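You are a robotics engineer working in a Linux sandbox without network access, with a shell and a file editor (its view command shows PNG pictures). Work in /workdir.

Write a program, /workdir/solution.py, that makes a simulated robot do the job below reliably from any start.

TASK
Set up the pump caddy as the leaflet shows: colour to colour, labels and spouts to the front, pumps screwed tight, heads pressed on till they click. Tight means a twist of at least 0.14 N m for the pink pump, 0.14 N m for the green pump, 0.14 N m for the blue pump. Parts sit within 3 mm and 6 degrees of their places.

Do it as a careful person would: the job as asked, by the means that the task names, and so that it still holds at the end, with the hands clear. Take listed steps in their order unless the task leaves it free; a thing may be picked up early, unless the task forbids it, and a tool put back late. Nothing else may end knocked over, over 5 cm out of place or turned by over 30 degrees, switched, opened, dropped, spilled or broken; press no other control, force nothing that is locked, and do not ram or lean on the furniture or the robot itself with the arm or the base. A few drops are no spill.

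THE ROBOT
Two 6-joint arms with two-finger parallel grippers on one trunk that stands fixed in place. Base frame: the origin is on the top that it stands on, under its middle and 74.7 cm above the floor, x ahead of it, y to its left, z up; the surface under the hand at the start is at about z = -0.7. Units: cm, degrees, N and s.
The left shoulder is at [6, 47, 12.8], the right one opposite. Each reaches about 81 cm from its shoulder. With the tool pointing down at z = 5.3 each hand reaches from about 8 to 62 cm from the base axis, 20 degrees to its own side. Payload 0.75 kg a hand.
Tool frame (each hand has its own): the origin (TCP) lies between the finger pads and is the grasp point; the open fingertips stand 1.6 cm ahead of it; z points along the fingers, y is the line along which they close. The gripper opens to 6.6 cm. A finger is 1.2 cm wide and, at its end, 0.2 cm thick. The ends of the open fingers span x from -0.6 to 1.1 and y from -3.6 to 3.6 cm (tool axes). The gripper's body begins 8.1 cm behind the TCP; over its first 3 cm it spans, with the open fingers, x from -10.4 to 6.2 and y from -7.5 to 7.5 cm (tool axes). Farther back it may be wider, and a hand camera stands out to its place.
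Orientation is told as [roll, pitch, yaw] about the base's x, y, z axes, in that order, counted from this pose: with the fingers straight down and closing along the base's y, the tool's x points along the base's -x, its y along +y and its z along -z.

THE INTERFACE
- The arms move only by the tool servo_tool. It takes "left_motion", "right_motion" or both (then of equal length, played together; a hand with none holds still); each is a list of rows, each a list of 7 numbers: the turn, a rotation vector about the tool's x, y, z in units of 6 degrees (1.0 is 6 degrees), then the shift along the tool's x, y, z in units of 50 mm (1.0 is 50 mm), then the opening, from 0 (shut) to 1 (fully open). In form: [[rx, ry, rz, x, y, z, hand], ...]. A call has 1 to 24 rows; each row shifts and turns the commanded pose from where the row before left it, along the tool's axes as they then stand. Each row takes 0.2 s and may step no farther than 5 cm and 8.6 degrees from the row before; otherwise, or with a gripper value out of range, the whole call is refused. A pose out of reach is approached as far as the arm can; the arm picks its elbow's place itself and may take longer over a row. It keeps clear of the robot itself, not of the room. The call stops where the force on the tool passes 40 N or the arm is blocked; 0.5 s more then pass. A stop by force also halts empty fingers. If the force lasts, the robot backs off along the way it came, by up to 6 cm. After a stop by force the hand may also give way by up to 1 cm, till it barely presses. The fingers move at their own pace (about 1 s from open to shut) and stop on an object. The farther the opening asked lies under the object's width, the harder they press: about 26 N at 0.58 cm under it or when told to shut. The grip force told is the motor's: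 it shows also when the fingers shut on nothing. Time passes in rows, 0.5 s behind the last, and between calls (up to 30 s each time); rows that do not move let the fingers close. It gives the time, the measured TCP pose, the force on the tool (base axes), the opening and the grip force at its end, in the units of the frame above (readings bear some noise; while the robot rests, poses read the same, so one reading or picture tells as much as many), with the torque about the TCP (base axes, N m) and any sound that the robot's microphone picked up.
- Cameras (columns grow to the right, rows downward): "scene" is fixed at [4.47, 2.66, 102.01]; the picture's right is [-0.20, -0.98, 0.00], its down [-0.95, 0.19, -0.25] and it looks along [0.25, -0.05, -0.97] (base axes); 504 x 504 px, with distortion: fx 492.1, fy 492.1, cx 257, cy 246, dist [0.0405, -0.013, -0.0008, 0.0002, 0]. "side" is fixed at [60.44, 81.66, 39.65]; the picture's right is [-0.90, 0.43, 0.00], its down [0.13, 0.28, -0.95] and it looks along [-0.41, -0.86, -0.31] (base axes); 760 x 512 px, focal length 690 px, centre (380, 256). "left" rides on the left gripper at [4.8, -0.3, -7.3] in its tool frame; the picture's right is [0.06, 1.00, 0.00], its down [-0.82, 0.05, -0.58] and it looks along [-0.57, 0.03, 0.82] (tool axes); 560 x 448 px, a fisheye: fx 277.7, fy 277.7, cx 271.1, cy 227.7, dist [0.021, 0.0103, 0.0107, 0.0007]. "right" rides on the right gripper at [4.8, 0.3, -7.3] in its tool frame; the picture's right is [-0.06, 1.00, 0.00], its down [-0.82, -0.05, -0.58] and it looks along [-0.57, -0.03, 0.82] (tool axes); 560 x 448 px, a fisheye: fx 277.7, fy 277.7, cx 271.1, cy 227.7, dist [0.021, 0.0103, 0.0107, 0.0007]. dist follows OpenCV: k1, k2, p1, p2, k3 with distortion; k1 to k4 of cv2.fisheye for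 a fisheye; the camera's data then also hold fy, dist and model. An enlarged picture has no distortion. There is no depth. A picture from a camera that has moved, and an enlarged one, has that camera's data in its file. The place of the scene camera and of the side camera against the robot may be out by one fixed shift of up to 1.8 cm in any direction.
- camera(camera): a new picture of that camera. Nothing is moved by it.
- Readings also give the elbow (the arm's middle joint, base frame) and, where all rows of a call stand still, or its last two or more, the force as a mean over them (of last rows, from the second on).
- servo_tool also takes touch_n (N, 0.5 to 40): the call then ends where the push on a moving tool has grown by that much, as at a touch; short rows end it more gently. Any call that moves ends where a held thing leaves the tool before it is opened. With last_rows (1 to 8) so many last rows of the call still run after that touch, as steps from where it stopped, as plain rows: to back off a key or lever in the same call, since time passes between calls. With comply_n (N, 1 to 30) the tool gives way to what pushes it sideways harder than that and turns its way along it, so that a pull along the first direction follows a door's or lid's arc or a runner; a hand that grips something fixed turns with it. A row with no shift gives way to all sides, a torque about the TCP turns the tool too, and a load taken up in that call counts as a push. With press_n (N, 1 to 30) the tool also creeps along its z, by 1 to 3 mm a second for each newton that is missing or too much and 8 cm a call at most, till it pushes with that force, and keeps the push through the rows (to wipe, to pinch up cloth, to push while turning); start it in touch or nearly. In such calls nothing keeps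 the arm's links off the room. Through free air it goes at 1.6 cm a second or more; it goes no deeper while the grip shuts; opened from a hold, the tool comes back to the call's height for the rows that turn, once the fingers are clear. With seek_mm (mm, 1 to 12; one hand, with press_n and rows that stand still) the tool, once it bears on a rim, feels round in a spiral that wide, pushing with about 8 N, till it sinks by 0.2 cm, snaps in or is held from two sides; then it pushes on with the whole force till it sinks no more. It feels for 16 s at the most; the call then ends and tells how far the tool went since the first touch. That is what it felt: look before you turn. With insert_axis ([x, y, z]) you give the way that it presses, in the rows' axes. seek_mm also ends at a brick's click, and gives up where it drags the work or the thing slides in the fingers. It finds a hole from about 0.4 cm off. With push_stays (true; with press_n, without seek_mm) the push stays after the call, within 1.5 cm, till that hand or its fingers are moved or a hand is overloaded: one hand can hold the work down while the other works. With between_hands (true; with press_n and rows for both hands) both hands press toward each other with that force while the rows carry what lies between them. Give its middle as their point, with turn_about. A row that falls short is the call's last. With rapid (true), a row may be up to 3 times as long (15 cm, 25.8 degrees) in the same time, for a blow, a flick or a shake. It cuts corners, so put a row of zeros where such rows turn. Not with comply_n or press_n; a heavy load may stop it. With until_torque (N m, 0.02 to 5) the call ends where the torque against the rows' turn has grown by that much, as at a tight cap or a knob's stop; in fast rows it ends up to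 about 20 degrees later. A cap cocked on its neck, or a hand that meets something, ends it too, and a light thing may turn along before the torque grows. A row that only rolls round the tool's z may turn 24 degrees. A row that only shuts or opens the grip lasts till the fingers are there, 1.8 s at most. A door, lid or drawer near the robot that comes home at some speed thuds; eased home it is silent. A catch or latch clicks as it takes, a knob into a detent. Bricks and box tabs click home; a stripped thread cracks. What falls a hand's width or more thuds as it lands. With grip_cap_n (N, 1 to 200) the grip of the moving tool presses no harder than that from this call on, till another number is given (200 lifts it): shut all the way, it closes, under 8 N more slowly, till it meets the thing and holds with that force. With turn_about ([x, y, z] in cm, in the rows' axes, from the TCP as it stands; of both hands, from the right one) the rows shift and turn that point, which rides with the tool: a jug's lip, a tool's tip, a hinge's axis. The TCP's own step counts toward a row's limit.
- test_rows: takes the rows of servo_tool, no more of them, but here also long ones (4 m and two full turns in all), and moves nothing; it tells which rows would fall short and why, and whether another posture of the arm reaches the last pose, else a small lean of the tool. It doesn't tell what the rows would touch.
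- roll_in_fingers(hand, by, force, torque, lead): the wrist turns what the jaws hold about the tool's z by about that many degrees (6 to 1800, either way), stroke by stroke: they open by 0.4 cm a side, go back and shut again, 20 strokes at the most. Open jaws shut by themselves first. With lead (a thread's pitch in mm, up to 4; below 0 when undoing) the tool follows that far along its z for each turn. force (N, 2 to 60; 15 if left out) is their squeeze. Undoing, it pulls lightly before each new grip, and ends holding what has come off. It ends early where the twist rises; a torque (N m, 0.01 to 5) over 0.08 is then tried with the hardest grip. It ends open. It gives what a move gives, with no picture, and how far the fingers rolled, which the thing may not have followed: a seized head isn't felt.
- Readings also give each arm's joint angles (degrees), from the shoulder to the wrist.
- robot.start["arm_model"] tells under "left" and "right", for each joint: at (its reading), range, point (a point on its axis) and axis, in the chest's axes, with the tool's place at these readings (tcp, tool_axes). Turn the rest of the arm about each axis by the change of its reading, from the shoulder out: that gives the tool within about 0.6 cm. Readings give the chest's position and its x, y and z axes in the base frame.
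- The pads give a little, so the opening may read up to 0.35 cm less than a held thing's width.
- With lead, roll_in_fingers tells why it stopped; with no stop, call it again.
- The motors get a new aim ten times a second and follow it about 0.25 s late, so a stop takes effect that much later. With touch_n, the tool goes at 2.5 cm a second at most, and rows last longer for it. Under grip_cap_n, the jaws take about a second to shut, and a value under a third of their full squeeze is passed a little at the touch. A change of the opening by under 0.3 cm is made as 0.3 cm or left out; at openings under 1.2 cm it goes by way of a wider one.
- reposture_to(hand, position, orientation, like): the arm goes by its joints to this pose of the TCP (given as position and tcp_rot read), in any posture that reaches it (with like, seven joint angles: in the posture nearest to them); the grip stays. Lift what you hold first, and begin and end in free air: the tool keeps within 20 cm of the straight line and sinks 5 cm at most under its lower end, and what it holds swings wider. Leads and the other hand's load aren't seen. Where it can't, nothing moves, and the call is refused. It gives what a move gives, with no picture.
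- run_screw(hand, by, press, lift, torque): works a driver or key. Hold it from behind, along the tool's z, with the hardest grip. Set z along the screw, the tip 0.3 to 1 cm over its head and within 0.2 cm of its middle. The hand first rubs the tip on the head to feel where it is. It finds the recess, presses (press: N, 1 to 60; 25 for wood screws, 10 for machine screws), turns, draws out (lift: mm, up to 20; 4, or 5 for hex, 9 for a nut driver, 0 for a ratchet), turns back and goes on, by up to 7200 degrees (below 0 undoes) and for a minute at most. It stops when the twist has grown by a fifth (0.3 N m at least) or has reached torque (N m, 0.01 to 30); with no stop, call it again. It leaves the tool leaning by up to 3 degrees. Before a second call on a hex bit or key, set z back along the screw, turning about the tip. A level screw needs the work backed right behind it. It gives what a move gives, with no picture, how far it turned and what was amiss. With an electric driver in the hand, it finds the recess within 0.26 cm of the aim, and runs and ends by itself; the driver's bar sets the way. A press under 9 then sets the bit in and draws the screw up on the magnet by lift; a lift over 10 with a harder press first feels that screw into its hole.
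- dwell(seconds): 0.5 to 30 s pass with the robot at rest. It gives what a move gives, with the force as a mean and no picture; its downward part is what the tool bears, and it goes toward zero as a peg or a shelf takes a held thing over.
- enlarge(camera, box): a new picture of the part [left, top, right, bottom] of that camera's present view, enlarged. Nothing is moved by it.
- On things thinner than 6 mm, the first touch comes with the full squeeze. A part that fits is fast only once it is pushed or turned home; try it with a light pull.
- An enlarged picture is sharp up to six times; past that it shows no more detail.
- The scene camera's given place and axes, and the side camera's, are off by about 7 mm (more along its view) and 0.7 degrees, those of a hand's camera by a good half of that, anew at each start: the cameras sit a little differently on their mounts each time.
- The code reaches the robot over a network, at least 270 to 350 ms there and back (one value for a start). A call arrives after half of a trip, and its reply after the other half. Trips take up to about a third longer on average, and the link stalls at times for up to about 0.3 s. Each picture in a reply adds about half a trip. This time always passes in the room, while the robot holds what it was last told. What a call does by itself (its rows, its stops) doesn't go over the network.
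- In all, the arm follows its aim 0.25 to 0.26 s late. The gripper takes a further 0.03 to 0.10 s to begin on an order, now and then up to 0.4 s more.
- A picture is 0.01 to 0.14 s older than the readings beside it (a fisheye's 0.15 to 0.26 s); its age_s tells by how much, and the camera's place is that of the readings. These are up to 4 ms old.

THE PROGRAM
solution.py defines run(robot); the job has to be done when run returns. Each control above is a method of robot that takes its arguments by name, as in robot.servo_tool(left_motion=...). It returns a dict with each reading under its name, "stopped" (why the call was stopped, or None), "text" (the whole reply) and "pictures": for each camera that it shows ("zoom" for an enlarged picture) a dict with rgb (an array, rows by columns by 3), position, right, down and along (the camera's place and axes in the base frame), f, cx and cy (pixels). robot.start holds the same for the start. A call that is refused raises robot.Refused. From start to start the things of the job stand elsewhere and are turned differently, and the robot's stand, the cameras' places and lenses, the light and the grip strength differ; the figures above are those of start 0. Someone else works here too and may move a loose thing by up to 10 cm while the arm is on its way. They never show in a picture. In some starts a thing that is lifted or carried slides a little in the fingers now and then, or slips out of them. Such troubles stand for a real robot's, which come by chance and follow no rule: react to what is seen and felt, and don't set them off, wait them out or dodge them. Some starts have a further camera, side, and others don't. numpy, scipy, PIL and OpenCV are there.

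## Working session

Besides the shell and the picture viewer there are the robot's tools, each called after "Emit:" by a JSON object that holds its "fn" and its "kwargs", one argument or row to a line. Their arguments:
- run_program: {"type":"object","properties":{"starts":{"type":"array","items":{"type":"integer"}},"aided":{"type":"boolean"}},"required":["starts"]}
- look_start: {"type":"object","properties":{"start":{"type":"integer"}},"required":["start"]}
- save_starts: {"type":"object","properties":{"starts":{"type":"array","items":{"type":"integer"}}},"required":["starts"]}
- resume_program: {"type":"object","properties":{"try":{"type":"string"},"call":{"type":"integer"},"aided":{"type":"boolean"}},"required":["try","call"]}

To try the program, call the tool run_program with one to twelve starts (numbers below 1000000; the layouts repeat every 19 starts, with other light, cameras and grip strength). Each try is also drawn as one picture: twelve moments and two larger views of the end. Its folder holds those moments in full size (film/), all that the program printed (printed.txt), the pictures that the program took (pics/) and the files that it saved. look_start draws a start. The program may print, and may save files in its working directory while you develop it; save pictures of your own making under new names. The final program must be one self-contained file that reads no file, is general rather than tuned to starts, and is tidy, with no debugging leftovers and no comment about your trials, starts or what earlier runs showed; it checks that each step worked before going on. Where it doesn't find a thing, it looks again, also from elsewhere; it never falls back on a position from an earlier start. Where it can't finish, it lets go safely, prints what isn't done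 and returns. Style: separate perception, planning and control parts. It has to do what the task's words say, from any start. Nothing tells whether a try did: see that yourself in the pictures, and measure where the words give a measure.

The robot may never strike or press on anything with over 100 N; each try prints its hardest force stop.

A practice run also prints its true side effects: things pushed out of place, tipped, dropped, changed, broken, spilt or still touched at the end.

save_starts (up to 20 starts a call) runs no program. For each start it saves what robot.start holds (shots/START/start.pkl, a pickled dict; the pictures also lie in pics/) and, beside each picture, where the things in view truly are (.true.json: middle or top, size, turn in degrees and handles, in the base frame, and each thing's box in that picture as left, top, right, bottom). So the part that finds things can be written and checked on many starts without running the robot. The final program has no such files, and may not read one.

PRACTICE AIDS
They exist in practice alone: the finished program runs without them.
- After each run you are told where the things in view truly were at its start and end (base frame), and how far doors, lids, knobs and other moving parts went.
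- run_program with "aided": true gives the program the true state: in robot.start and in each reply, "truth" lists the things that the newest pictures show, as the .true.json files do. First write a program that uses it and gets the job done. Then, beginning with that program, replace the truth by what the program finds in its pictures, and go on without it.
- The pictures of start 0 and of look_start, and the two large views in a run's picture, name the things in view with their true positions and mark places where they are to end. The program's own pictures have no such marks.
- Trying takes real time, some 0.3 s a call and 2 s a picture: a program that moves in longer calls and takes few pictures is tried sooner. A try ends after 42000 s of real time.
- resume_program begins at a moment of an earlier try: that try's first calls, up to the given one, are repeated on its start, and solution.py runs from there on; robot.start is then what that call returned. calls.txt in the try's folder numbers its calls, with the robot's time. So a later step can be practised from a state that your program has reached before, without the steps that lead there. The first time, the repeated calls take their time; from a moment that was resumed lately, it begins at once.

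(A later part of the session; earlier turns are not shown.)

```bash
cd /workdir && cat src/20_models.py src/25_parts.py
```

```text
# ======================================================================================
# Models
# ======================================================================================
# The caddy's frame is the world of this program: its origin lies under the caddy's middle on
# the work board, x runs along the row of pockets to the right, y to the back and z up.
# Each part has its origin on its own axis, z up, and its front (label, spout) towards -y.

CADDY_SIZE = np.array([22.44, 12.44, 3.6])
POCKET_PITCH, POCKET_Y, POCKET_WIDTH, POCKET_FLOOR = 7.2, 2.65, 5.04, 0.6
STRIP_Y, STRIP_SIZE = -0.66, (4.4, 0.845)
SLOT_Y, SLOT_SIZE, SLOT_FLOOR = -3.43, (16.23, 4.02), 2.4
TROUGH_SIZE = np.array([16.0, 3.8, 2.0])
BOTTLE_WIDTH, BOTTLE_SHOULDER, BOTTLE_HEIGHT = 4.9, 9.2, 10.5
COLLAR_RADIUS, COLLAR_HEIGHT, STEM_TOP, TUBE_LENGTH = 1.58, 1.7, 3.35, 7.8
HEAD_RADIUS, HEAD_HEIGHT, SPOUT_REACH = 1.23, 2.3, 4.25
COLLAR_SEAT, HEAD_SEAT = 9.3, 2.3  # heights of a collar on its bottle and of a head on its collar
RACK_HEIGHT = 8.4
BOARD_FRONT, BOARD_THICKNESS, LEAFLET_FOOT = -11.0, 0.9, 23.2
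FULL_OPENING, FINGERTIP = 6.6, 1.6

_AROUND = np.arange(16) * math.pi / 8
SUPPORT_DIRECTIONS = np.vstack(
    [np.c_[np.cos(_AROUND) * math.cos(e), np.sin(_AROUND) * math.cos(e), np.full(16, math.sin(e))]
     for e in (-math.pi / 4, 0, math.pi / 4)] + [Z, -Z])


class Solid:
    """A convex piece of a shape. `edge` tells how its outline looks; None if it only hides things."""

    def __init__(self, vertices, edge=None, weight=1.0):
        self.vertices, self.edge, self.weight = np.asarray(vertices, float), edge, weight
        self.middle = self.vertices.mean(0)
        self.radius = np.linalg.norm(self.vertices - self.middle, axis=1).max()
        few = len(self.vertices) <= 24
        self.normals = np.unique(ConvexHull(self.vertices).equations[:, :3].round(6), axis=0) if few \
            else SUPPORT_DIRECTIONS
        self.offsets = (self.vertices @ self.normals.T).max(0)

    def crossing(self, eye, rays, margin):
        """Where lines from the eye enter and leave the solid grown by margin, in lengths of their rays."""
        rate = rays @ self.normals.T
        with np.errstate(divide="ignore", invalid="ignore"):
            t = (self.offsets + margin - self.normals @ eye) / np.where(rate == 0, 1e-12, rate)
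        return np.where(rate < 0, t, -np.inf).max(1), np.where(rate >= 0, t, np.inf).min(1)

    def distance(self, points):
        """How far points lie outside the solid at the least; negative inside."""
        return (points @ self.normals.T - self.offsets).max(-1)

    def skin(self, spacing):
        """Points all over the surface, about `spacing` apart."""
        points = [self.vertices]
        for a, b, c in self.vertices[ConvexHull(self.vertices).simplices]:
            n = math.ceil(2 * max(np.linalg.norm(b - a), np.linalg.norm(c - a), np.linalg.norm(c - b)) / spacing)
            i, j = np.nonzero(np.add.outer(np.arange(n + 1), np.arange(n + 1)) <= n)
            points.append(a + np.outer(i / n, b - a) + np.outer(j / n, c - a))
        points = np.vstack(points)
        return points[np.unique(np.round(points / spacing), axis=0, return_index=True)[1]]

    def outline(self, eye):
        """The closed line on the solid that the eye sees as its outline."""
        along = unit(self.middle - eye)
        right = unit(np.cross(along, X if abs(along[0]) < 0.9 else Y))
        rays = self.vertices - eye
        flat = np.c_[rays @ right, rays @ np.cross(along, right)] / np.maximum(rays @ along, 1e-3)[:, None]
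        return self.vertices[cv2.convexHull(flat.astype(np.float32), returnPoints=False)[:, 0]]


class Mark:
    """A closed flat line on a shape's surface that shows as an edge."""

    def __init__(self, points, normal, edge, weight=1.0):
        self.points, self.normal = np.asarray(points, float), np.asarray(normal, float)
        self.edge, self.weight = edge, weight
        self.middle = self.points.mean(0)


class Shape:
    def __init__(self, solids, marks=()):
        self.solids, self.marks = list(solids), list(marks)
        self.vertices = np.vstack([s.vertices for s in self.solids])

    def skin(self):
        return np.vstack([s.skin(0.9) for s in self.solids])


def ring(radius, z, count=40):
    a = np.arange(count) * 2 * math.pi / count
    return np.c_[radius * np.cos(a), radius * np.sin(a), np.full(count, z)]


def lathe(*profile):
    return np.vstack([ring(radius, z) for radius, z in profile])


def oblong(x, y, z, width, depth, radius=0.0):
    a = np.linspace(0, math.pi / 2, 6 if radius else 1)
    return np.vstack([
        np.c_[x + sx * (width / 2 - radius) + radius * np.cos(a + k * math.pi / 2),
              y + sy * (depth / 2 - radius) + radius * np.sin(a + k * math.pi / 2), np.full(len(a), z)]
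        for k, (sx, sy) in enumerate(((1, 1), (-1, 1), (-1, -1), (1, -1)))])


def block(low, high, corner=0.0, top=0.0, foot=0.0):
    """A box with rounded upright corners and rounded top and foot edges."""
    (x, y), (width, depth) = (np.add(low, high) / 2)[:2], np.subtract(high, low)[:2]
    layers = []
    for z, radius, way in ((low[2], foot, 1), (high[2], top, -1)):
        for a in np.linspace(0, math.pi / 2, 5 if radius else 1):
            inset = radius * (1 - math.cos(a))
            layers.append(oblong(x, y, z + way * radius * (1 - math.sin(a)), width - 2 * inset, depth - 2 * inset,
                                 max(corner - inset, 0.01) if corner else 0.0))
    return np.vstack(layers)


def upright_oblong(x, y, z, width, height):
    return np.array([[x + sx * width / 2, y, z + sz * height / 2] for sx, sz in ((1, 1), (-1, 1), (-1, -1), (1, -1))])


def caddy_shape(order):
    """The caddy with its pockets' colours in this order from left to right."""
    half, top = CADDY_SIZE / 2, CADDY_SIZE[2]
    marks = [Mark(oblong(0, SLOT_Y, top, *SLOT_SIZE, 0.44), Z, "dark")]
    for colour, x in zip(order, (-POCKET_PITCH, 0, POCKET_PITCH)):
        marks += [Mark(oblong(x, STRIP_Y, top + 0.03, *STRIP_SIZE), Z, colour),
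                  Mark(oblong(x, POCKET_Y, top, POCKET_WIDTH, POCKET_WIDTH, 0.44), Z, "dark")]
    body = block([-half[0], 0.04 - half[1], 0], [half[0], 0.04 + half[1], top], 0.45, 0.31, 0.2)
    return Shape([Solid(body, "light", 0.3)], marks)


def bottle_shape(colour):
    half = BOTTLE_WIDTH / 2
    return Shape([Solid(block([-half, -half, 0], [half, half, BOTTLE_SHOULDER], 0.6, 0.5, 0.4), colour),
                  Solid(lathe((1.1, BOTTLE_SHOULDER), (1.16, 9.6), (1.16, 10.2), (1.1, BOTTLE_HEIGHT)), colour)],
                 [Mark(ring(0.87, BOTTLE_HEIGHT), Z, "dark")])


def pump_shape(colour):
    """The origin lies on the collar's lower rim."""
    collar = lathe((COLLAR_RADIUS, 0), (COLLAR_RADIUS, COLLAR_HEIGHT - 0.2), (COLLAR_RADIUS - 0.2, COLLAR_HEIGHT))
    return Shape([Solid(collar, colour),
                  Solid(lathe((0.4, COLLAR_HEIGHT), (0.4, STEM_TOP - 0.1), (0.3, STEM_TOP)), "light"),
                  Solid(lathe((0.25, 0), (0.25, -TUBE_LENGTH)), "any"),
                  Solid(lathe((0.6, 0), (0.6, -1.6), (0.25, -2.2)))])


def head_shape(colour):
    disc = lathe((0.95, 1.0), (HEAD_RADIUS, 1.5), (HEAD_RADIUS, 2.05), (1.05, HEAD_HEIGHT))
    return Shape([Solid(disc, colour), Solid(lathe((0.95, 0), (0.95, 1.0)), colour),
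                  Solid(block([-0.4, -SPOUT_REACH, 1.3], [0.4, 0, 2.1], 0.2, 0.2, 0.2), colour)])


def trough_shape():
    half = TROUGH_SIZE / 2
    return Shape([Solid(block([-half[0], -half[1], 0], [half[0], half[1], TROUGH_SIZE[2]], 0.35))],
                 [Mark(oblong(0, 0, TROUGH_SIZE[2], TROUGH_SIZE[0] - 0.1, TROUGH_SIZE[1] - 0.1, 0.3), Z, "any")])


def box_corners(xs, ys, zs):
    return np.array(list(itertools.product(xs, ys, zs)), float)


def box_shape(*boxes):
    return Shape([Solid(box_corners(*box)) for box in boxes])


def leaflet_shape():
    return Shape([Solid([[x, y, z] for x in (-27, 15) for y, z in ((LEAFLET_FOOT, 0), (42.5, 0), (42.5, 26.5))])])


def rack_shape(length):
    """The pumps' rack, along its frame's y."""
    return box_shape(((-2.3, 2.3), (-length / 2, length / 2), (0, RACK_HEIGHT)))


WORK_TOP = box_shape(((-90, 90), (-60, 60), (-9, -BOARD_THICKNESS)), ((-90, 30), (BOARD_FRONT, 43), (-9, 0)))
NEXT_STATION = box_shape(((-85, -37), (14.5, 45), (0, 8.5)), ((-85, -54), (8, 45), (0, 12)), ((-85, -34), (26, 45), (0, 27)))
ROBOT_STANDS = box_shape(((-6.5, 6.5), (-6.5, 6.5), (-2, 6)), ((-4, 4), (-4, 4), (0, 90)),
                         *[box for y in (-47, 47) for box in (((-20, 20), (y - 13, y + 13), (-2, 2)),
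                                                              ((-12, 13), (y - 7, y + 7), (0, 16)))])

# The hand's body in the tool's frame: the fingers' rail, the two cameras and the wrist.
HAND_BODY = box_shape(((-3, 3), (-7.5, 7.5), (-11.1, -7.5)), ((-10.4, -3), (-2.6, 2.6), (-15, -8.6)),
                      ((3, 6.2), (-1.5, 1.5), (-10, -7.0)), ((-3, 3), (-3.5, 3.5), (-22, -11.1)))

# One finger in the tool's frame, with its pad at y = 0: a wedge on a wider knuckle.
FINGER_WEDGE = np.vstack([box_corners((-0.154, 0.752), (0.012, 0.256), (FINGERTIP,)),
                          box_corners((-1.689, 1.666), (0.411, 2.271), (-3.0,))])
FINGER_KNUCKLE = np.vstack([box_corners((-1.75, 1.65), (0.42, 2.3), (-3.0,)),
                            box_corners((-2.7, 2.4), (0.6, 4.0), (-4.3, -6.5))])


@functools.lru_cache(maxsize=None)
def fingers_shape(opening):
    """Both fingers in the tool's frame."""
    return Shape([Solid((piece + [0, opening / 2, 0]) * [1, way, 1], edge)
                  for piece, edge in ((FINGER_WEDGE, "dark"), (FINGER_KNUCKLE, None)) for way in (1, -1)])


class Thing:
    """A shape at a pose. `spread` is the covariance of that pose; None if the pose is taken as known."""

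    def __init__(self, name, shape, place, spread=None, seen=True):
        self.name, self.shape, self.pose, self.spread = name, shape, place, spread
        self.seen = seen  # False: it hides other things, but its own edges are not used

    def at(self, place=None, spread=None, seen=True):
        return Thing(self.name, self.shape, self.pose if place is None else place, spread, seen)


class Grip:
    """A way to hold a part: `tool` is the tool's pose in the part's frame."""

    def __init__(self, point, closing_deg, lean_deg, pad, width, cost=0.0):
        """The pad point (in the tool's frame) lies on the part's point; the fingers lean about their closing line."""
        closing = rot(Z * closing_deg * DEG) @ Y
        along = rot(closing * lean_deg * DEG) @ -Z
        R = np.c_[np.cross(closing, along), closing, along]
        self.tool, self.point = pose(R, point - R @ pad), np.asarray(point, float)
        self.lean, self.width = lean_deg, width
        self.cost = cost + (lean_deg / 35) ** 2 * (1.0 if lean_deg < 0 else 1.5)


class Part(Thing):
    """One of the things to be put together. `pose` is None until it has been found."""

    kind = None
    FULL_TURN = 2 * math.pi
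    period = FULL_TURN  # turned about its own axis by this, its outline is the same; 0 if round
    turns = (0.0,)  # turns about its own axis that make no difference to the job
    ups = (Z,)  # which of its own directions may point up when it lies loose
    spare = 1.6  # how much wider than the part the fingers open to take it
    depth = 0.0  # how far it must be lifted to come clear of its seat
    grips = ()

    def __init__(self, colour, shape, seat, host):
        super().__init__(f"{colour} {self.kind}" if colour else self.kind, shape, None)
        self.colour = colour
        self.own_seat, self.host = seat, host  # its place in the frame of the thing that takes it
        self.seated = False
        self.body = [s for s in shape.solids if s.edge == colour or not colour]
        corners = np.vstack([s.vertices for s in self.body])
        self.middle = (corners.min(0) + corners.max(0)) / 2

    @property
    def seat(self):
        return self.host.pose @ self.own_seat

    @property
    def upright(self):
        return tilt_of(self.pose) < 25 * DEG

    def resting(self, up, yaw, x, y, ground):
        """The pose in which it rests on the ground with its middle over (x, y)."""
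        R = rot(Z * yaw) @ rot_between(up, Z)
        middle = R @ self.middle
        return pose(R, [x - middle[0], y - middle[1], ground - (self.shape.vertices @ R[2]).min()])

    def lift(self, place):
        """How far it is to be drawn straight up from this pose."""
        return 2.0 + (self.depth if np.linalg.norm(place[:2, 3] - self.seat[:2, 3]) < 1.0 else 0.0)


class Trough(Part):
    kind, period, turns, depth = "trough", math.pi, (0.0, math.pi), CADDY_SIZE[2] - SLOT_FLOOR
    grips = [Grip([x, 0, TROUGH_SIZE[2]], 0, lean, [0.3, 0, 1.0], TROUGH_SIZE[1], abs(x + 2.5) / 5)
             for x in (-2.5, 0.0, 2.5) for lean in (0, -15, -30, -45, 15, 30)]

    def __init__(self, caddy):
        super().__init__(None, trough_shape(), level_pose(0, SLOT_Y, SLOT_FLOOR), caddy)


class Bottle(Part):
    kind, period, ups, depth = "bottle", math.pi / 2, (Z, Y), CADDY_SIZE[2] - POCKET_FLOOR
    grips = [Grip([0, 0, z], closing, lean, [0.2, 0, 0.6], BOTTLE_WIDTH, cost)
             for z, cost, leans in ((7.4, 0.0, (0, -15, -30, -45, 15, 30)), (6.0, 0.5, (-45, -60, -75, 45, 60)))
             for closing in (0, 90, 180, 270) for lean in leans]

    def __init__(self, colour, caddy, x):
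        super().__init__(colour, bottle_shape(colour), level_pose(x, POCKET_Y, POCKET_FLOOR), caddy)
        self.label_known = False


class Pump(Part):
    kind, period, turns, ups = "pump", 0.0, np.arange(24) * 15 * DEG, (Z, unit([0, 1, 0.17]))
    depth = TUBE_LENGTH + 1.0
    grips = [Grip([0, 0, 0.85], 0, lean, [0.0 if lean == 0 else 0.25, 0, 1.0], 2 * COLLAR_RADIUS)
             for lean in (0, -15, -30, -45, -60, 15, 30, 45)]

    def __init__(self, colour, bottle):
        super().__init__(colour, pump_shape(colour), level_pose(0, 0, COLLAR_SEAT), bottle)

    def resting(self, up, yaw, x, y, ground):
        """Upright, it hangs in the rack."""
        return level_pose(x, y, RACK_HEIGHT, yaw) if up[2] == 1 else super().resting(up, yaw, x, y, ground)

    def lift(self, place):
        return TUBE_LENGTH + 1.5 if tilt_of(place) < 25 * DEG else 2.0


class Head(Part):
    kind, ups, depth = "head", (Z,), 1.0
    grips = [Grip([0, 0, 1.75], side + off, lean, [0.2, 0, 0.8], 2 * HEAD_RADIUS, (off / 40) ** 2)
             for side in (90, 270) for off in (0, -18, 18, -35, 35) for lean in (0, -15, -30, -45, 15, 30, 45)]

    def __init__(self, colour, pump):
        super().__init__(colour, head_shape(colour), level_pose(0, 0, HEAD_SEAT), pump)

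    @property
    def seat(self):
        """The spout points to the caddy's front, however the pump is turned."""
        return pose(position=apply(self.host.pose, self.own_seat[:3, 3]))


def ground_level(x, y):
    """The height of the surface on which a loose thing rests."""
    if abs(x) < CADDY_SIZE[0] / 2 and abs(y) < CADDY_SIZE[1] / 2:
        return CADDY_SIZE[2]
    return 0.0 if y > BOARD_FRONT else -BOARD_THICKNESS


def in_work_area(x, y):
    return abs(x) < 52 and -34 < y < LEAFLET_FOOT


class World:
    """What is known about the work place. `base` is the pose of the robot's base frame in it."""

    def __init__(self, order, base):
        self.base = base
        self.caddy = Thing("caddy", caddy_shape(order), np.eye(4))
        self.leaflet = Thing("leaflet", leaflet_shape(), np.eye(4))
        self.rack = None
        self.trough = Trough(self.caddy)
        self.bottles = [Bottle(colour, self.caddy, k * POCKET_PITCH) for colour, k in zip(order, (-1, 0, 1))]
        self.pumps = [Pump(bottle.colour, bottle) for bottle in self.bottles]
        self.heads = [Head(pump.colour, pump) for pump in self.pumps]
        self.parts = [self.trough, *self.bottles, *self.pumps, *self.heads]

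    def add_rack(self):
        """The rack stands under the pumps that hang in it."""
        points = np.array([p.pose[:2, 3] for p in self.pumps if p.pose is not None and p.upright and not p.seated])
        if len(points) > 1:
            a, b = max(itertools.combinations(points, 2), key=lambda ends: np.linalg.norm(ends[0] - ends[1]))
            place = level_pose(*(a + b) / 2, 0, heading(b - a) - math.pi / 2)
            self.rack = Thing("rack", rack_shape(np.linalg.norm(b - a) + 7), place)

    def things(self, *without):
        """The things on the work top whose poses are known."""
        return [t for t in (self.caddy, self.leaflet, self.rack, *self.parts)
                if t is not None and t.pose is not None and t not in without]

    def obstacles(self, *without):
        fixtures = (("top", WORK_TOP, np.eye(4)), ("next", NEXT_STATION, np.eye(4)), ("stands", ROBOT_STANDS, self.base))
        return self.things(*without) + [Thing(*fixture) for fixture in fixtures]
```

```bash
cd /workdir && cat src/30_vision.py src/32_search.py src/35_calib.py
```

```text
# ======================================================================================
# Perception: pictures
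# ======================================================================================

HUE_RANGES = {"pink": (318, 366), "green": (88, 160), "blue": (198, 240)}


def ramp(value, low, high):
    return np.clip((value - low) / (high - low), 0, 1)


class Picture:
    """A white-balanced picture with its lens. `pose` is the camera's: x right, y down, z along the view."""

    def __init__(self, data, white=None):
        self.f = np.array([data["f"], data.get("fy", data["f"])])
        self.centre = np.array([data["cx"], data["cy"]])
        self.fisheye = data.get("model") == "fisheye"
        self.dist = np.asarray(data.get("dist", np.zeros(5)), float)
        axes = Rotation.from_matrix(np.c_[data["right"], data["down"], data["along"]]).as_matrix()
        self.told = pose(axes, data["position"])
        self.pose = self.told
        self.white = self.white_of(data["rgb"]) if white is None else white
        self.rgb = (data["rgb"] / self.white).astype(np.float32)
        self.size = np.array(self.rgb.shape[1::-1])
        self.hsv = cv2.cvtColor(cv2.GaussianBlur(self.rgb, (0, 0), 0.6), cv2.COLOR_RGB2HSV)
        self._masks = {}

    @staticmethod
    def white_of(rgb):
        pixels = cv2.blur(rgb, (3, 3)).reshape(-1, 3).astype(float)
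        darkest = pixels.min(1)
        return np.maximum(np.median(pixels[darkest >= np.percentile(darkest, 96)], axis=0), 1.0)

    def mask(self, colour):
        """How well each pixel fits the colour, from 0 to 1."""
        if colour not in self._masks:
            hue, saturation, value = cv2.split(self.hsv)
            low, high = HUE_RANGES[colour]
            off = abs((hue - (low + high) / 2 + 180) % 360 - 180) - (high - low) / 2
            self._masks[colour] = (ramp(off, 6, -2) * ramp(saturation, 0.14, 0.26)
                                   * ramp(saturation * value, 0.03, 0.06)).astype(np.float32)
        return self._masks[colour]

    def greyness(self, board_saturation):
        """How much greyer than the work board each pixel is, from 0 to 1."""
        share = cv2.GaussianBlur(self.hsv[..., 1], (0, 0), 0.8) / board_saturation
        return ramp(share, 0.85, 0.55).astype(np.float32)

    def lens(self, local):
        """Pixels of points given in the camera's frame."""
        x, y, z = local[..., 0], local[..., 1], local[..., 2]
        if self.fisheye:
            r = np.maximum(np.hypot(x, y), 1e-9)
            angle = np.arctan2(r, z)
            scale = angle * np.polyval(np.r_[self.dist[3::-1], 1], np.minimum(angle, 1.4) ** 2) / r
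            return np.stack([x * scale, y * scale], -1) * self.f + self.centre
        x, y = x / np.maximum(z, 1e-3), y / np.maximum(z, 1e-3)
        k1, k2, p1, p2, k3 = self.dist
        r2 = np.minimum(x * x + y * y, 1.5)
        scale = 1 + r2 * (k1 + r2 * (k2 + r2 * k3))
        return np.stack([x * scale + 2 * p1 * x * y + p2 * (r2 + 2 * x * x),
                         y * scale + 2 * p2 * x * y + p1 * (r2 + 2 * y * y)], -1) * self.f + self.centre

    def project(self, points):
        return self.lens(apply(inverse(self.pose), points))

    def rays(self, pixels):
        pixels = np.asarray(pixels, float)
        flat = (pixels - self.centre) / self.f
        for _ in range(8):
            r = np.maximum(np.linalg.norm(flat, axis=-1, keepdims=True), 1e-9)
            local = np.concatenate([flat / r * np.sin(r), np.cos(r)] if self.fisheye else [flat, np.ones_like(r)], -1)
            flat = flat + 0.8 * (pixels - self.lens(local)) / self.f
        return unit(local) @ self.pose[:3, :3].T

    def on_level(self, pixels, z):
        """The points at height z that show at these pixels."""
        rays, eye = self.rays(pixels), self.pose[:3, 3]
        return eye + rays * ((z - eye[2]) / np.minimum(rays[..., 2:], -1e-3))

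    def shows(self, pixels, margin=3.0):
        inside = np.all((pixels > margin) & (pixels < self.size - 1 - margin), axis=-1)
        if self.fisheye:
            inside &= np.linalg.norm((pixels - self.centre) / self.f, axis=-1) < 1.06
        return inside

    @staticmethod
    def sample(layer, pixels):
        pixels = np.atleast_2d(pixels).astype(np.float32)
        grid = pixels if pixels.ndim == 3 else pixels[:, None]
        values = cv2.remap(layer, grid, None, cv2.INTER_LINEAR, borderMode=cv2.BORDER_REPLICATE)
        return values if pixels.ndim == 3 else values[:, 0]


# ======================================================================================
# Perception: fitting models to the edges in a picture
# ======================================================================================

def hidden(eye, points, things, own=None, skip=None, colour=None):
    """Which points the things hide from the eye. Solids of `colour` also blot out what lies before them."""
    result, rays = np.zeros(len(points), bool), points - eye
    lengths = np.linalg.norm(rays, axis=1)
    for thing in things:
        local_eye, local_rays = apply(inverse(thing.pose), eye), rays @ thing.pose[:3, :3]
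        for solid in thing.shape.solids:
            if solid is skip and thing is own:
                continue
            to_middle = solid.middle - local_eye
            near = np.linalg.norm(np.cross(local_rays, to_middle), axis=1) < (solid.radius + 0.3) * lengths
            near &= ~result
            if near.any():
                enter, leave = solid.crossing(local_eye, local_rays[near], -0.03 if thing is own else 0.12)
                end = np.inf if colour in COLOURS and solid.edge == colour else 1 - 0.3 / lengths[near]
                result[near] = (enter < leave) & (leave > 0) & (enter < end)
    return result


def expected_edges(picture, thing, things, spacing):
    """Points on the thing's visible edges, about `spacing` pixels apart.

    Gives the points in the thing's frame, the edges' outward normals in the picture, their looks and weights.
    """
    eye = picture.pose[:3, 3]
    local_eye = apply(inverse(thing.pose), eye)
    lines = [(s.outline(local_eye), s, s) for s in thing.shape.solids if s.edge]
    lines += [(m.points, m, None) for m in thing.shape.marks if unit(local_eye - m.middle) @ m.normal > 0.15]
    found = []
    for line, source, solid in lines:
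        line = np.vstack([line, line[:1]])
        corners = picture.project(apply(thing.pose, line))
        run = np.r_[0, np.cumsum(np.minimum(np.linalg.norm(np.diff(corners, axis=0), axis=1), 600) + 1e-6)]
        stops = np.linspace(0, run[-1], int(np.clip(run[-1] / spacing, 12, 160)), endpoint=False) + spacing / 3
        points, before, after = (np.stack([np.interp((stops + d) % run[-1], run, line[:, k]) for k in range(3)], -1)
                                 for d in (0, -1.0, 1.0))
        world = apply(thing.pose, points)
        pixels = picture.project(world)
        along = unit(picture.project(apply(thing.pose, after)) - picture.project(apply(thing.pose, before)))
        normals = along[:, ::-1] * [1, -1]
        inward = picture.project(apply(thing.pose, points + 0.02 * (source.middle - points))) - pixels
        normals *= -np.sign((normals * inward).sum(1))[:, None]
        keep = picture.shows(pixels, 5)
        if keep.any():
            keep[keep] = ~hidden(eye, world[keep], things, thing, solid, source.edge if solid else None)
        if keep.any():
            found.append((points[keep], normals[keep], source.edge, source.weight))
    return found


def find_edges(picture, pixels, normals, look, reach):
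    """Searches across each expected edge. Gives how far off the edge lies (pixels) and how sure that is."""
    steps = np.arange(-math.ceil(reach) - 3.5, math.ceil(reach) + 3.51, 0.5)
    grid = pixels[:, None] + steps[None, :, None] * normals[:, None]
    side = normals[:, None, ::-1] * [1, -1]
    rgb = sum(picture.sample(picture.rgb, grid + k * side) for k in (-1, 0, 1)) / 3

    def at(profile, offset):
        return profile[:, 6 + offset:profile.shape[1] - 6 + offset]

    def flanks(profile):
        return sum(at(profile, -k) for k in (3, 4, 5, 6)) / 4, sum(at(profile, k) for k in (3, 4, 5, 6)) / 4

    slope = np.linalg.norm(at(rgb, 2) + at(rgb, 1) - at(rgb, -1) - at(rgb, -2), axis=-1) / 2
    if look in COLOURS:
        inner, outer = flanks(picture.sample(picture.mask(look), grid))
        fits = ramp(inner - outer, 0.3, 0.8) * ramp(slope, 0.01, 0.05)
    else:
        inner, outer = flanks(rgb.mean(-1))
        contrast = (inner - outer) / (inner + outer + 0.1)
        if look == "any":
            fits = ramp(slope / (inner + outer + 0.1), 0.03, 0.12)
        else:
            fits = ramp(contrast if look == "light" else -contrast, 0.015, 0.08)
        if picture.fisheye and look != "dark":
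            fits *= ramp(outer, 0.2, 0.3) if look == "any" else ramp(inner, 0.2, 0.3)
    peak = (slope[:, 1:-1] >= slope[:, :-2]) & (slope[:, 1:-1] > slope[:, 2:])
    places = steps[7:-7]
    merit = peak * (fits * np.sqrt(slope))[:, 1:-1] * np.exp(-0.7 * (places / reach) ** 2)
    rows, best = np.arange(len(pixels)), merit.argmax(1)
    left, middle, right = (slope[rows, best + k] for k in range(3))
    offsets = places[best] + 0.25 * (left - right) / np.minimum(left - 2 * middle + right, -1e-9)
    sure = np.where(merit[rows, best] > 0, fits[rows, best + 1], 0.0)
    return np.where(sure > 0, offsets, 0.0), sure


class Fit:
    """Adjusts the camera's pose and the poses of the uncertain things until their edges lie on the picture's.

    `camera_spread` is the covariance of the camera's pose, None if that is fixed; `riders` move with the
    camera and only hide things.
    Afterwards `poses`, `spreads`, `support` (the share of a thing's visible edges that were met) and
    `count` (how many were) hold the outcome by the things' names, the camera's under "camera".
    """

    EDGE_NOISE = 1.0  # pixels; generous, since neighbouring samples err alike

    def __init__(self, picture, things, camera_spread=None, reaches=(10, 6, 3, 2), spacing=5.0, riders=()):
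        self.picture = picture
        self.riders = [t.at(seen=False) for t in riders]
        self.things = [t.at(t.pose, t.spread, t.seen) for t in things] + self.riders
        self.free = [("camera", picture, camera_spread)] if camera_spread is not None else []
        self.free += [(t.name, t, t.spread) for t in self.things if t.spread is not None]
        self.priors = [owner.pose for _, owner, _ in self.free]
        self.slots = {name: slice(6 * k, 6 * k + 6) for k, (name, _, _) in enumerate(self.free)}
        self.prior_weight = np.zeros((6 * len(self.free),) * 2)
        for name, _, covariance in self.free:
            self.prior_weight[self.slots[name], self.slots[name]] = np.linalg.inv(covariance)
        self.weight, self.matches = self.prior_weight, []
        for reach in reaches:
            self.match(reach, spacing)
            for share in (0.6, 0.35, 0.25) if self.free else ():
                self.adjust(max(share * reach, 0.6))
        self.report()

    def match(self, reach, spacing):
        self.matches = []
        for thing in self.things:
            edges = expected_edges(self.picture, thing, self.things, spacing) if thing.seen else []
            for points, normals, look, weight in edges:
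                pixels = self.picture.project(apply(thing.pose, points))
                offsets, sure = find_edges(self.picture, pixels, normals, look, reach)
                self.matches.append((thing, points, normals, (pixels * normals).sum(1) + offsets, sure, weight))

    def misses(self, thing, points, normals, targets):
        return targets - (self.picture.project(apply(thing.pose, points)) * normals).sum(1)

    def adjust(self, tolerance):
        weight = self.prior_weight.copy()
        pull = weight @ np.concatenate([twist_between(owner.pose, prior)
                                        for (_, owner, _), prior in zip(self.free, self.priors)])
        camera = self.picture.pose
        for thing, points, normals, targets, sure, trust in self.matches:
            world = apply(thing.pose, points)
            shown = self.picture.project(world[None] + np.vstack([np.zeros(3), 1e-3 * np.eye(3)])[:, None])
            across = (shown * normals).sum(-1)
            gradient, miss = (across[1:] - across[0]).T / 1e-3, targets - across[0]
            J = np.zeros((len(points), len(pull)))
            if "camera" in self.slots:
                J[:, self.slots["camera"]] = -np.c_[gradient, np.cross(world - camera[:3, 3], gradient)]
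            if thing.name in self.slots:
                J[:, self.slots[thing.name]] = np.c_[gradient, np.cross(world - thing.pose[:3, 3], gradient)]
            w = sure * trust / (1 + (miss / tolerance) ** 2) ** 2 / max(self.EDGE_NOISE, tolerance) ** 2
            weight += J.T @ (J * w[:, None])
            pull += J.T @ (miss * w)
        step = np.linalg.solve(weight, pull)
        for name, owner, _ in self.free:
            owner.pose = nudged(owner.pose, step[self.slots[name]])
        for rider in self.riders:
            rider.pose = self.picture.pose @ inverse(camera) @ rider.pose
        self.weight = weight

    def report(self):
        covariance = np.linalg.inv(self.weight) if self.free else None
        self.spreads = {name: covariance[s, s] for name, s in self.slots.items()}
        self.poses = {t.name: t.pose for t in self.things}
        self.poses["camera"] = self.picture.pose
        met, expected = (dict.fromkeys(self.poses, 0.0) for _ in range(2))
        for thing, points, normals, targets, sure, trust in self.matches:
            good = (abs(self.misses(thing, points, normals, targets)) < 1.3) & (sure > 0.25)
            for name in (thing.name, "camera"):
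                met[name] += trust * good.sum()
                expected[name] += trust * len(good)
        self.count = met
        self.support = {name: met[name] / max(expected[name], 1.0) for name in met}


# ======================================================================================
# Perception: searching a picture for the caddy and the parts
# ======================================================================================

def blobs(layer):
    """The pixels of each connected patch of a layer."""
    count, labels, boxes, _ = cv2.connectedComponentsWithStats((layer > 0.4).astype(np.uint8))
    return [np.argwhere(labels[y:y + h, x:x + w] == k)[:, ::-1] + [x, y]
            for k, (x, y, w, h, area) in enumerate(boxes) if k and area >= 6]


def caddy_guesses(picture, level):
    """Poses that the caddy may have, each with its colours' order: three colour strips in a row."""
    strips = []
    for colour in COLOURS:
        strips.append([])
        for pixels in blobs(picture.mask(colour)):
            points = picture.on_level(pixels[::1 + len(pixels) // 400], level + CADDY_SIZE[2])
            sizes, ways = np.linalg.eigh(np.cov(points[:, :2].T))
            width, length = np.sqrt(12 * np.maximum(sizes, 0))
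            if 2.0 < length < 7.0 and width < 0.5 * length:
                strips[-1].append((points.mean(0), ways[:, 1], colour))
    guesses = []
    for trio in itertools.product(*strips):
        middle = np.mean([point for point, _, _ in trio], axis=0)
        right = unit(np.cross(middle * [1, 1, 0], Z))
        trio = sorted(trio, key=lambda strip: strip[0] @ right)
        span = trio[2][0] - trio[0][0]
        fault = (abs(np.linalg.norm(span) / (2 * POCKET_PITCH) - 1) / 0.2 + np.linalg.norm(trio[1][0] - middle) / 0.8
                 + max(1 - abs(way @ unit(span[:2])) for _, way, _ in trio) / 0.1)
        if fault < 2:
            place = level_pose(*middle[:2], level, heading(span)) @ level_pose(0, -STRIP_Y, 0)
            guesses.append((fault, place, [colour for _, _, colour in trio]))
    return [guess[1:] for guess in sorted(guesses, key=lambda guess: guess[0])]


def paint(picture, place, solids, corner, size, scale):
    """The solids' silhouette, in a window of the picture that begins at `corner` and is scaled."""
    canvas = np.zeros((size[1], size[0]), np.uint8)
    for solid in solids:
        pixels = (picture.project(apply(place, solid.vertices)) + 0.5) * scale - 0.5 - corner
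        hull = cv2.convexHull(np.round(np.clip(pixels, -9000, 9000) * 16).astype(np.int32))
        cv2.fillConvexPoly(canvas, hull, 255, cv2.LINE_8, 4)
    return canvas.astype(np.float32) / 255


class Search:
    """Compares a part's silhouette with the pixels of its colour. A perfect match scores 1."""

    PIXELS_PER_CM, RIM = 6.0, 0.7

    def __init__(self, picture, part, others, distance, board_saturation):
        self.picture, self.part = picture, part
        self.scale = min(self.PIXELS_PER_CM * distance / picture.f[0], 2.0)
        self.rim = max(2, round(self.RIM * self.scale * picture.f[0] / distance))
        own = picture.mask(part.colour) if part.colour else picture.greyness(board_saturation)
        own = self.filled(cv2.resize(own, None, fx=self.scale, fy=self.scale, interpolation=cv2.INTER_AREA))
        size = own.shape[::-1]
        taken, covered = np.zeros_like(own), np.zeros_like(own)
        for other in others:
            alike = not part.colour or getattr(other, "colour", None) == part.colour
            silhouette = paint(picture, other.pose, other.shape.solids, 0, size, self.scale)
            layer = taken if alike else covered
            if alike or isinstance(other, Part):
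                np.maximum(layer, cv2.dilate(silhouette, np.ones((3, 3))), out=layer)
        self.own = own * (1 - taken)
        self.inside = np.maximum(self.own, 0.55 * np.maximum(covered, taken * own))

    @staticmethod
    def filled(layer):
        outlines = cv2.findContours((layer > 0.4).astype(np.uint8), cv2.RETR_CCOMP, cv2.CHAIN_APPROX_SIMPLE)
        for outline, links in zip(outlines[0], outlines[1][0] if outlines[0] else []):
            if links[3] >= 0 and cv2.contourArea(outline) < 60 * Search.PIXELS_PER_CM ** 2:
                cv2.drawContours(layer, [outline], 0, 1.0, cv2.FILLED)
        return layer

    @staticmethod
    def window(layer, corner, size):
        shift = np.array([[1, 0, -corner[0]], [0, 1, -corner[1]]], np.float32)
        return cv2.warpAffine(layer, shift, (int(size[0]), int(size[1])), flags=cv2.INTER_NEAREST)

    def match(self, place, play):
        """The best score within `play` scaled pixels of this pose, and the pose shifted to there."""
        picture, body = self.picture, self.part.body
        pixels = picture.project(apply(place, np.vstack([s.vertices for s in body]))) * self.scale
        corner = np.floor(pixels.min(0)).astype(int) - self.rim - 1
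        size = np.ceil(pixels.max(0)).astype(int) + self.rim + 2 - corner
        if size.max() > 600:
            return 0.0, place
        shape = paint(picture, place, body, corner, size, self.scale)
        rim = cv2.dilate(shape, cv2.getStructuringElement(cv2.MORPH_ELLIPSE, (2 * self.rim + 1,) * 2)) - shape
        inside, around = (cv2.matchTemplate(self.window(layer, corner - play, size + 2 * play), template, cv2.TM_CCORR)
                          for layer, template in ((self.inside, shape), (self.own, rim)))
        _, score, _, best = cv2.minMaxLoc((inside - 0.8 * around) / max(shape.sum(), 1.0))
        middle = apply(place, self.part.middle)
        moved = picture.on_level(picture.project(middle) + (np.array(best) - play) / self.scale, middle[2])
        return score, shifted(place, moved - middle)

    def candidates(self):
        """Resting poses that explain a patch of the part's colour, the best for each patch, best first."""
        part, found = self.part, []
        for pixels in blobs(self.own):
            if len(pixels) < (1.0 if part.colour else 3.0) * (self.rim / self.RIM) ** 2:
                continue
            centre = (pixels.mean(0) + 0.5) / self.scale - 0.5
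            play = np.minimum(np.ptp(pixels, axis=0) // 2 + 2, 60)
            tried = []
            for up in part.ups:
                height = apply(part.resting(up, 0, 0, 0, 0), part.middle)[2]
                x, y, _ = self.picture.on_level(centre, height)
                ground = ground_level(x, y)
                x, y, _ = self.picture.on_level(centre, height + ground)
                if not in_work_area(x, y - 6):
                    continue
                period = part.period if abs(up[2]) == 1 else part.FULL_TURN
                for yaw in np.arange(0, max(period, 0.1), 15 * DEG):
                    tried.append((*self.match(part.resting(up, yaw, x, y, ground), play), up))
            for up in part.ups:
                fitting = [(score, place) for score, place, way in tried if way is up and score > 0.3
                           and in_work_area(*apply(place, part.middle)[:2])]
                if fitting:
                    found.append(self.polish(max(fitting, key=lambda match: match[0])[1]))
        return sorted(found, key=lambda match: -match[0])

    def polish(self, place):
        for step in (6 * DEG, 2.5 * DEG):
            middle = pose(position=apply(place, self.part.middle))
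            score, place = max((self.match(middle @ pose(rot(Z * turn)) @ inverse(middle) @ place, 3)
                                for turn in (0, -step, step)), key=lambda match: match[0])
        return score, place


# ======================================================================================
# Perception: where a hand truly is
# ======================================================================================

class Calibration:
    """Maps an arm's joint readings to its tool's true pose, learnt from what its camera sees.

    The unknowns are the joints' offsets, their sag under the arm's weight, the place of the robot's
    base in the world and the place of the camera on the hand.
    """

    OFFSETS, SAG, BASE, MOUNT = slice(0, 6), slice(6, 12), slice(12, 18), slice(18, 24)
    LEFT_OVER = spread(0.05, 0.15)  # what this model does not explain, at the tool
    PRIOR = np.r_[[1.5, 1.5, 1.5, 3, 3, 3], [0.01, 0.4, 0.5, 0.8, 0.8, 0.01],
                  [2.5, 2.5, 1.0], np.array([0.1, 0.1, 1.5]) * DEG, [0.3] * 3, [0.35 * DEG] * 3]

    def __init__(self, kinematics, base, mount):
        self.kinematics, self.first_base, self.first_mount = kinematics, base, mount
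        self.values, self.covariance = np.zeros(24), np.diag(self.PRIOR ** 2)
        self.base, self.mount = base, mount
        self.sightings, self.mount_sightings = [], []

    def levers(self, q):
        """How far the hand's weight hangs out from each joint's axis, in half metres."""
        T, points, axes = self.kinematics.chain(q)
        return np.cross(axes, apply(T, [0, 0, -12]) - points)[:, 2] / -50

    def errors(self, q):
        return self.values[self.OFFSETS] + self.values[self.SAG] * self.levers(q)

    def tool(self, q):
        return self.base @ self.kinematics.forward(q + self.errors(q))

    def solve(self, target):
        """Joint readings that put the tool at the target; None if it is too far."""
        target = inverse(self.base) @ target
        true = self.kinematics.solve(target)
        if true is None:
            return None
        T, J = self.kinematics.jacobian(true)
        true = true + np.linalg.solve(J.T @ J + 1e-7 * np.eye(6), J.T @ twist_between(T, target))
        return true - self.errors(true - self.values[self.OFFSETS])

    def camera(self, q):
        """The camera's pose, its twist for each unknown, and the covariance of what is left over."""
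        T, joints = self.kinematics.jacobian(q + self.errors(q))
        tool = self.base @ T
        camera = tool @ self.mount

        def carried(origin):
            return np.block([[np.eye(3), -cross_matrix(camera[:3, 3] - origin)], [np.zeros((3, 3)), np.eye(3)]])

        from_tool = carried(tool[:3, 3])
        joints = from_tool @ np.kron(np.eye(2), self.base[:3, :3]) @ joints
        J = np.hstack([joints, joints * self.levers(q), carried(self.base[:3, 3]), np.kron(np.eye(2), tool[:3, :3])])
        return camera, J, from_tool @ self.LEFT_OVER @ from_tool.T

    def camera_spread(self, q):
        _, J, left_over = self.camera(q)
        return J @ self.covariance @ J.T + 2 * left_over

    def add_sighting(self, q, camera, covariance):
        self.sightings = self.sightings[-59:] + [(q, camera, covariance)]
        self.refit()

    def add_mount_sighting(self, mount, covariance):
        self.mount_sightings.append((mount, covariance))
        self.refit()

    def refit(self):
        for _ in range(3):
            weight = np.diag(self.PRIOR ** -2.0)
            pull = -weight @ self.values
            terms = [(np.eye(24)[self.MOUNT], twist_between(self.mount, mount), covariance)
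                     for mount, covariance in self.mount_sightings]
            for q, seen, covariance in self.sightings:
                camera, J, left_over = self.camera(q)
                terms.append((J, twist_between(camera, seen), covariance + left_over))
            for J, miss, covariance in terms:
                surprise = miss @ np.linalg.solve(covariance + J @ self.covariance @ J.T, miss)
                w = np.linalg.inv(covariance) / max(1.0, surprise / 20)
                weight, pull = weight + J.T @ w @ J, pull + J.T @ w @ miss
            self.values = self.values + np.linalg.solve(weight, pull)
            self.base = nudged(self.first_base, self.values[self.BASE])
            self.mount = nudged(self.first_mount, self.values[self.MOUNT])
        self.covariance = np.linalg.inv(weight)
```

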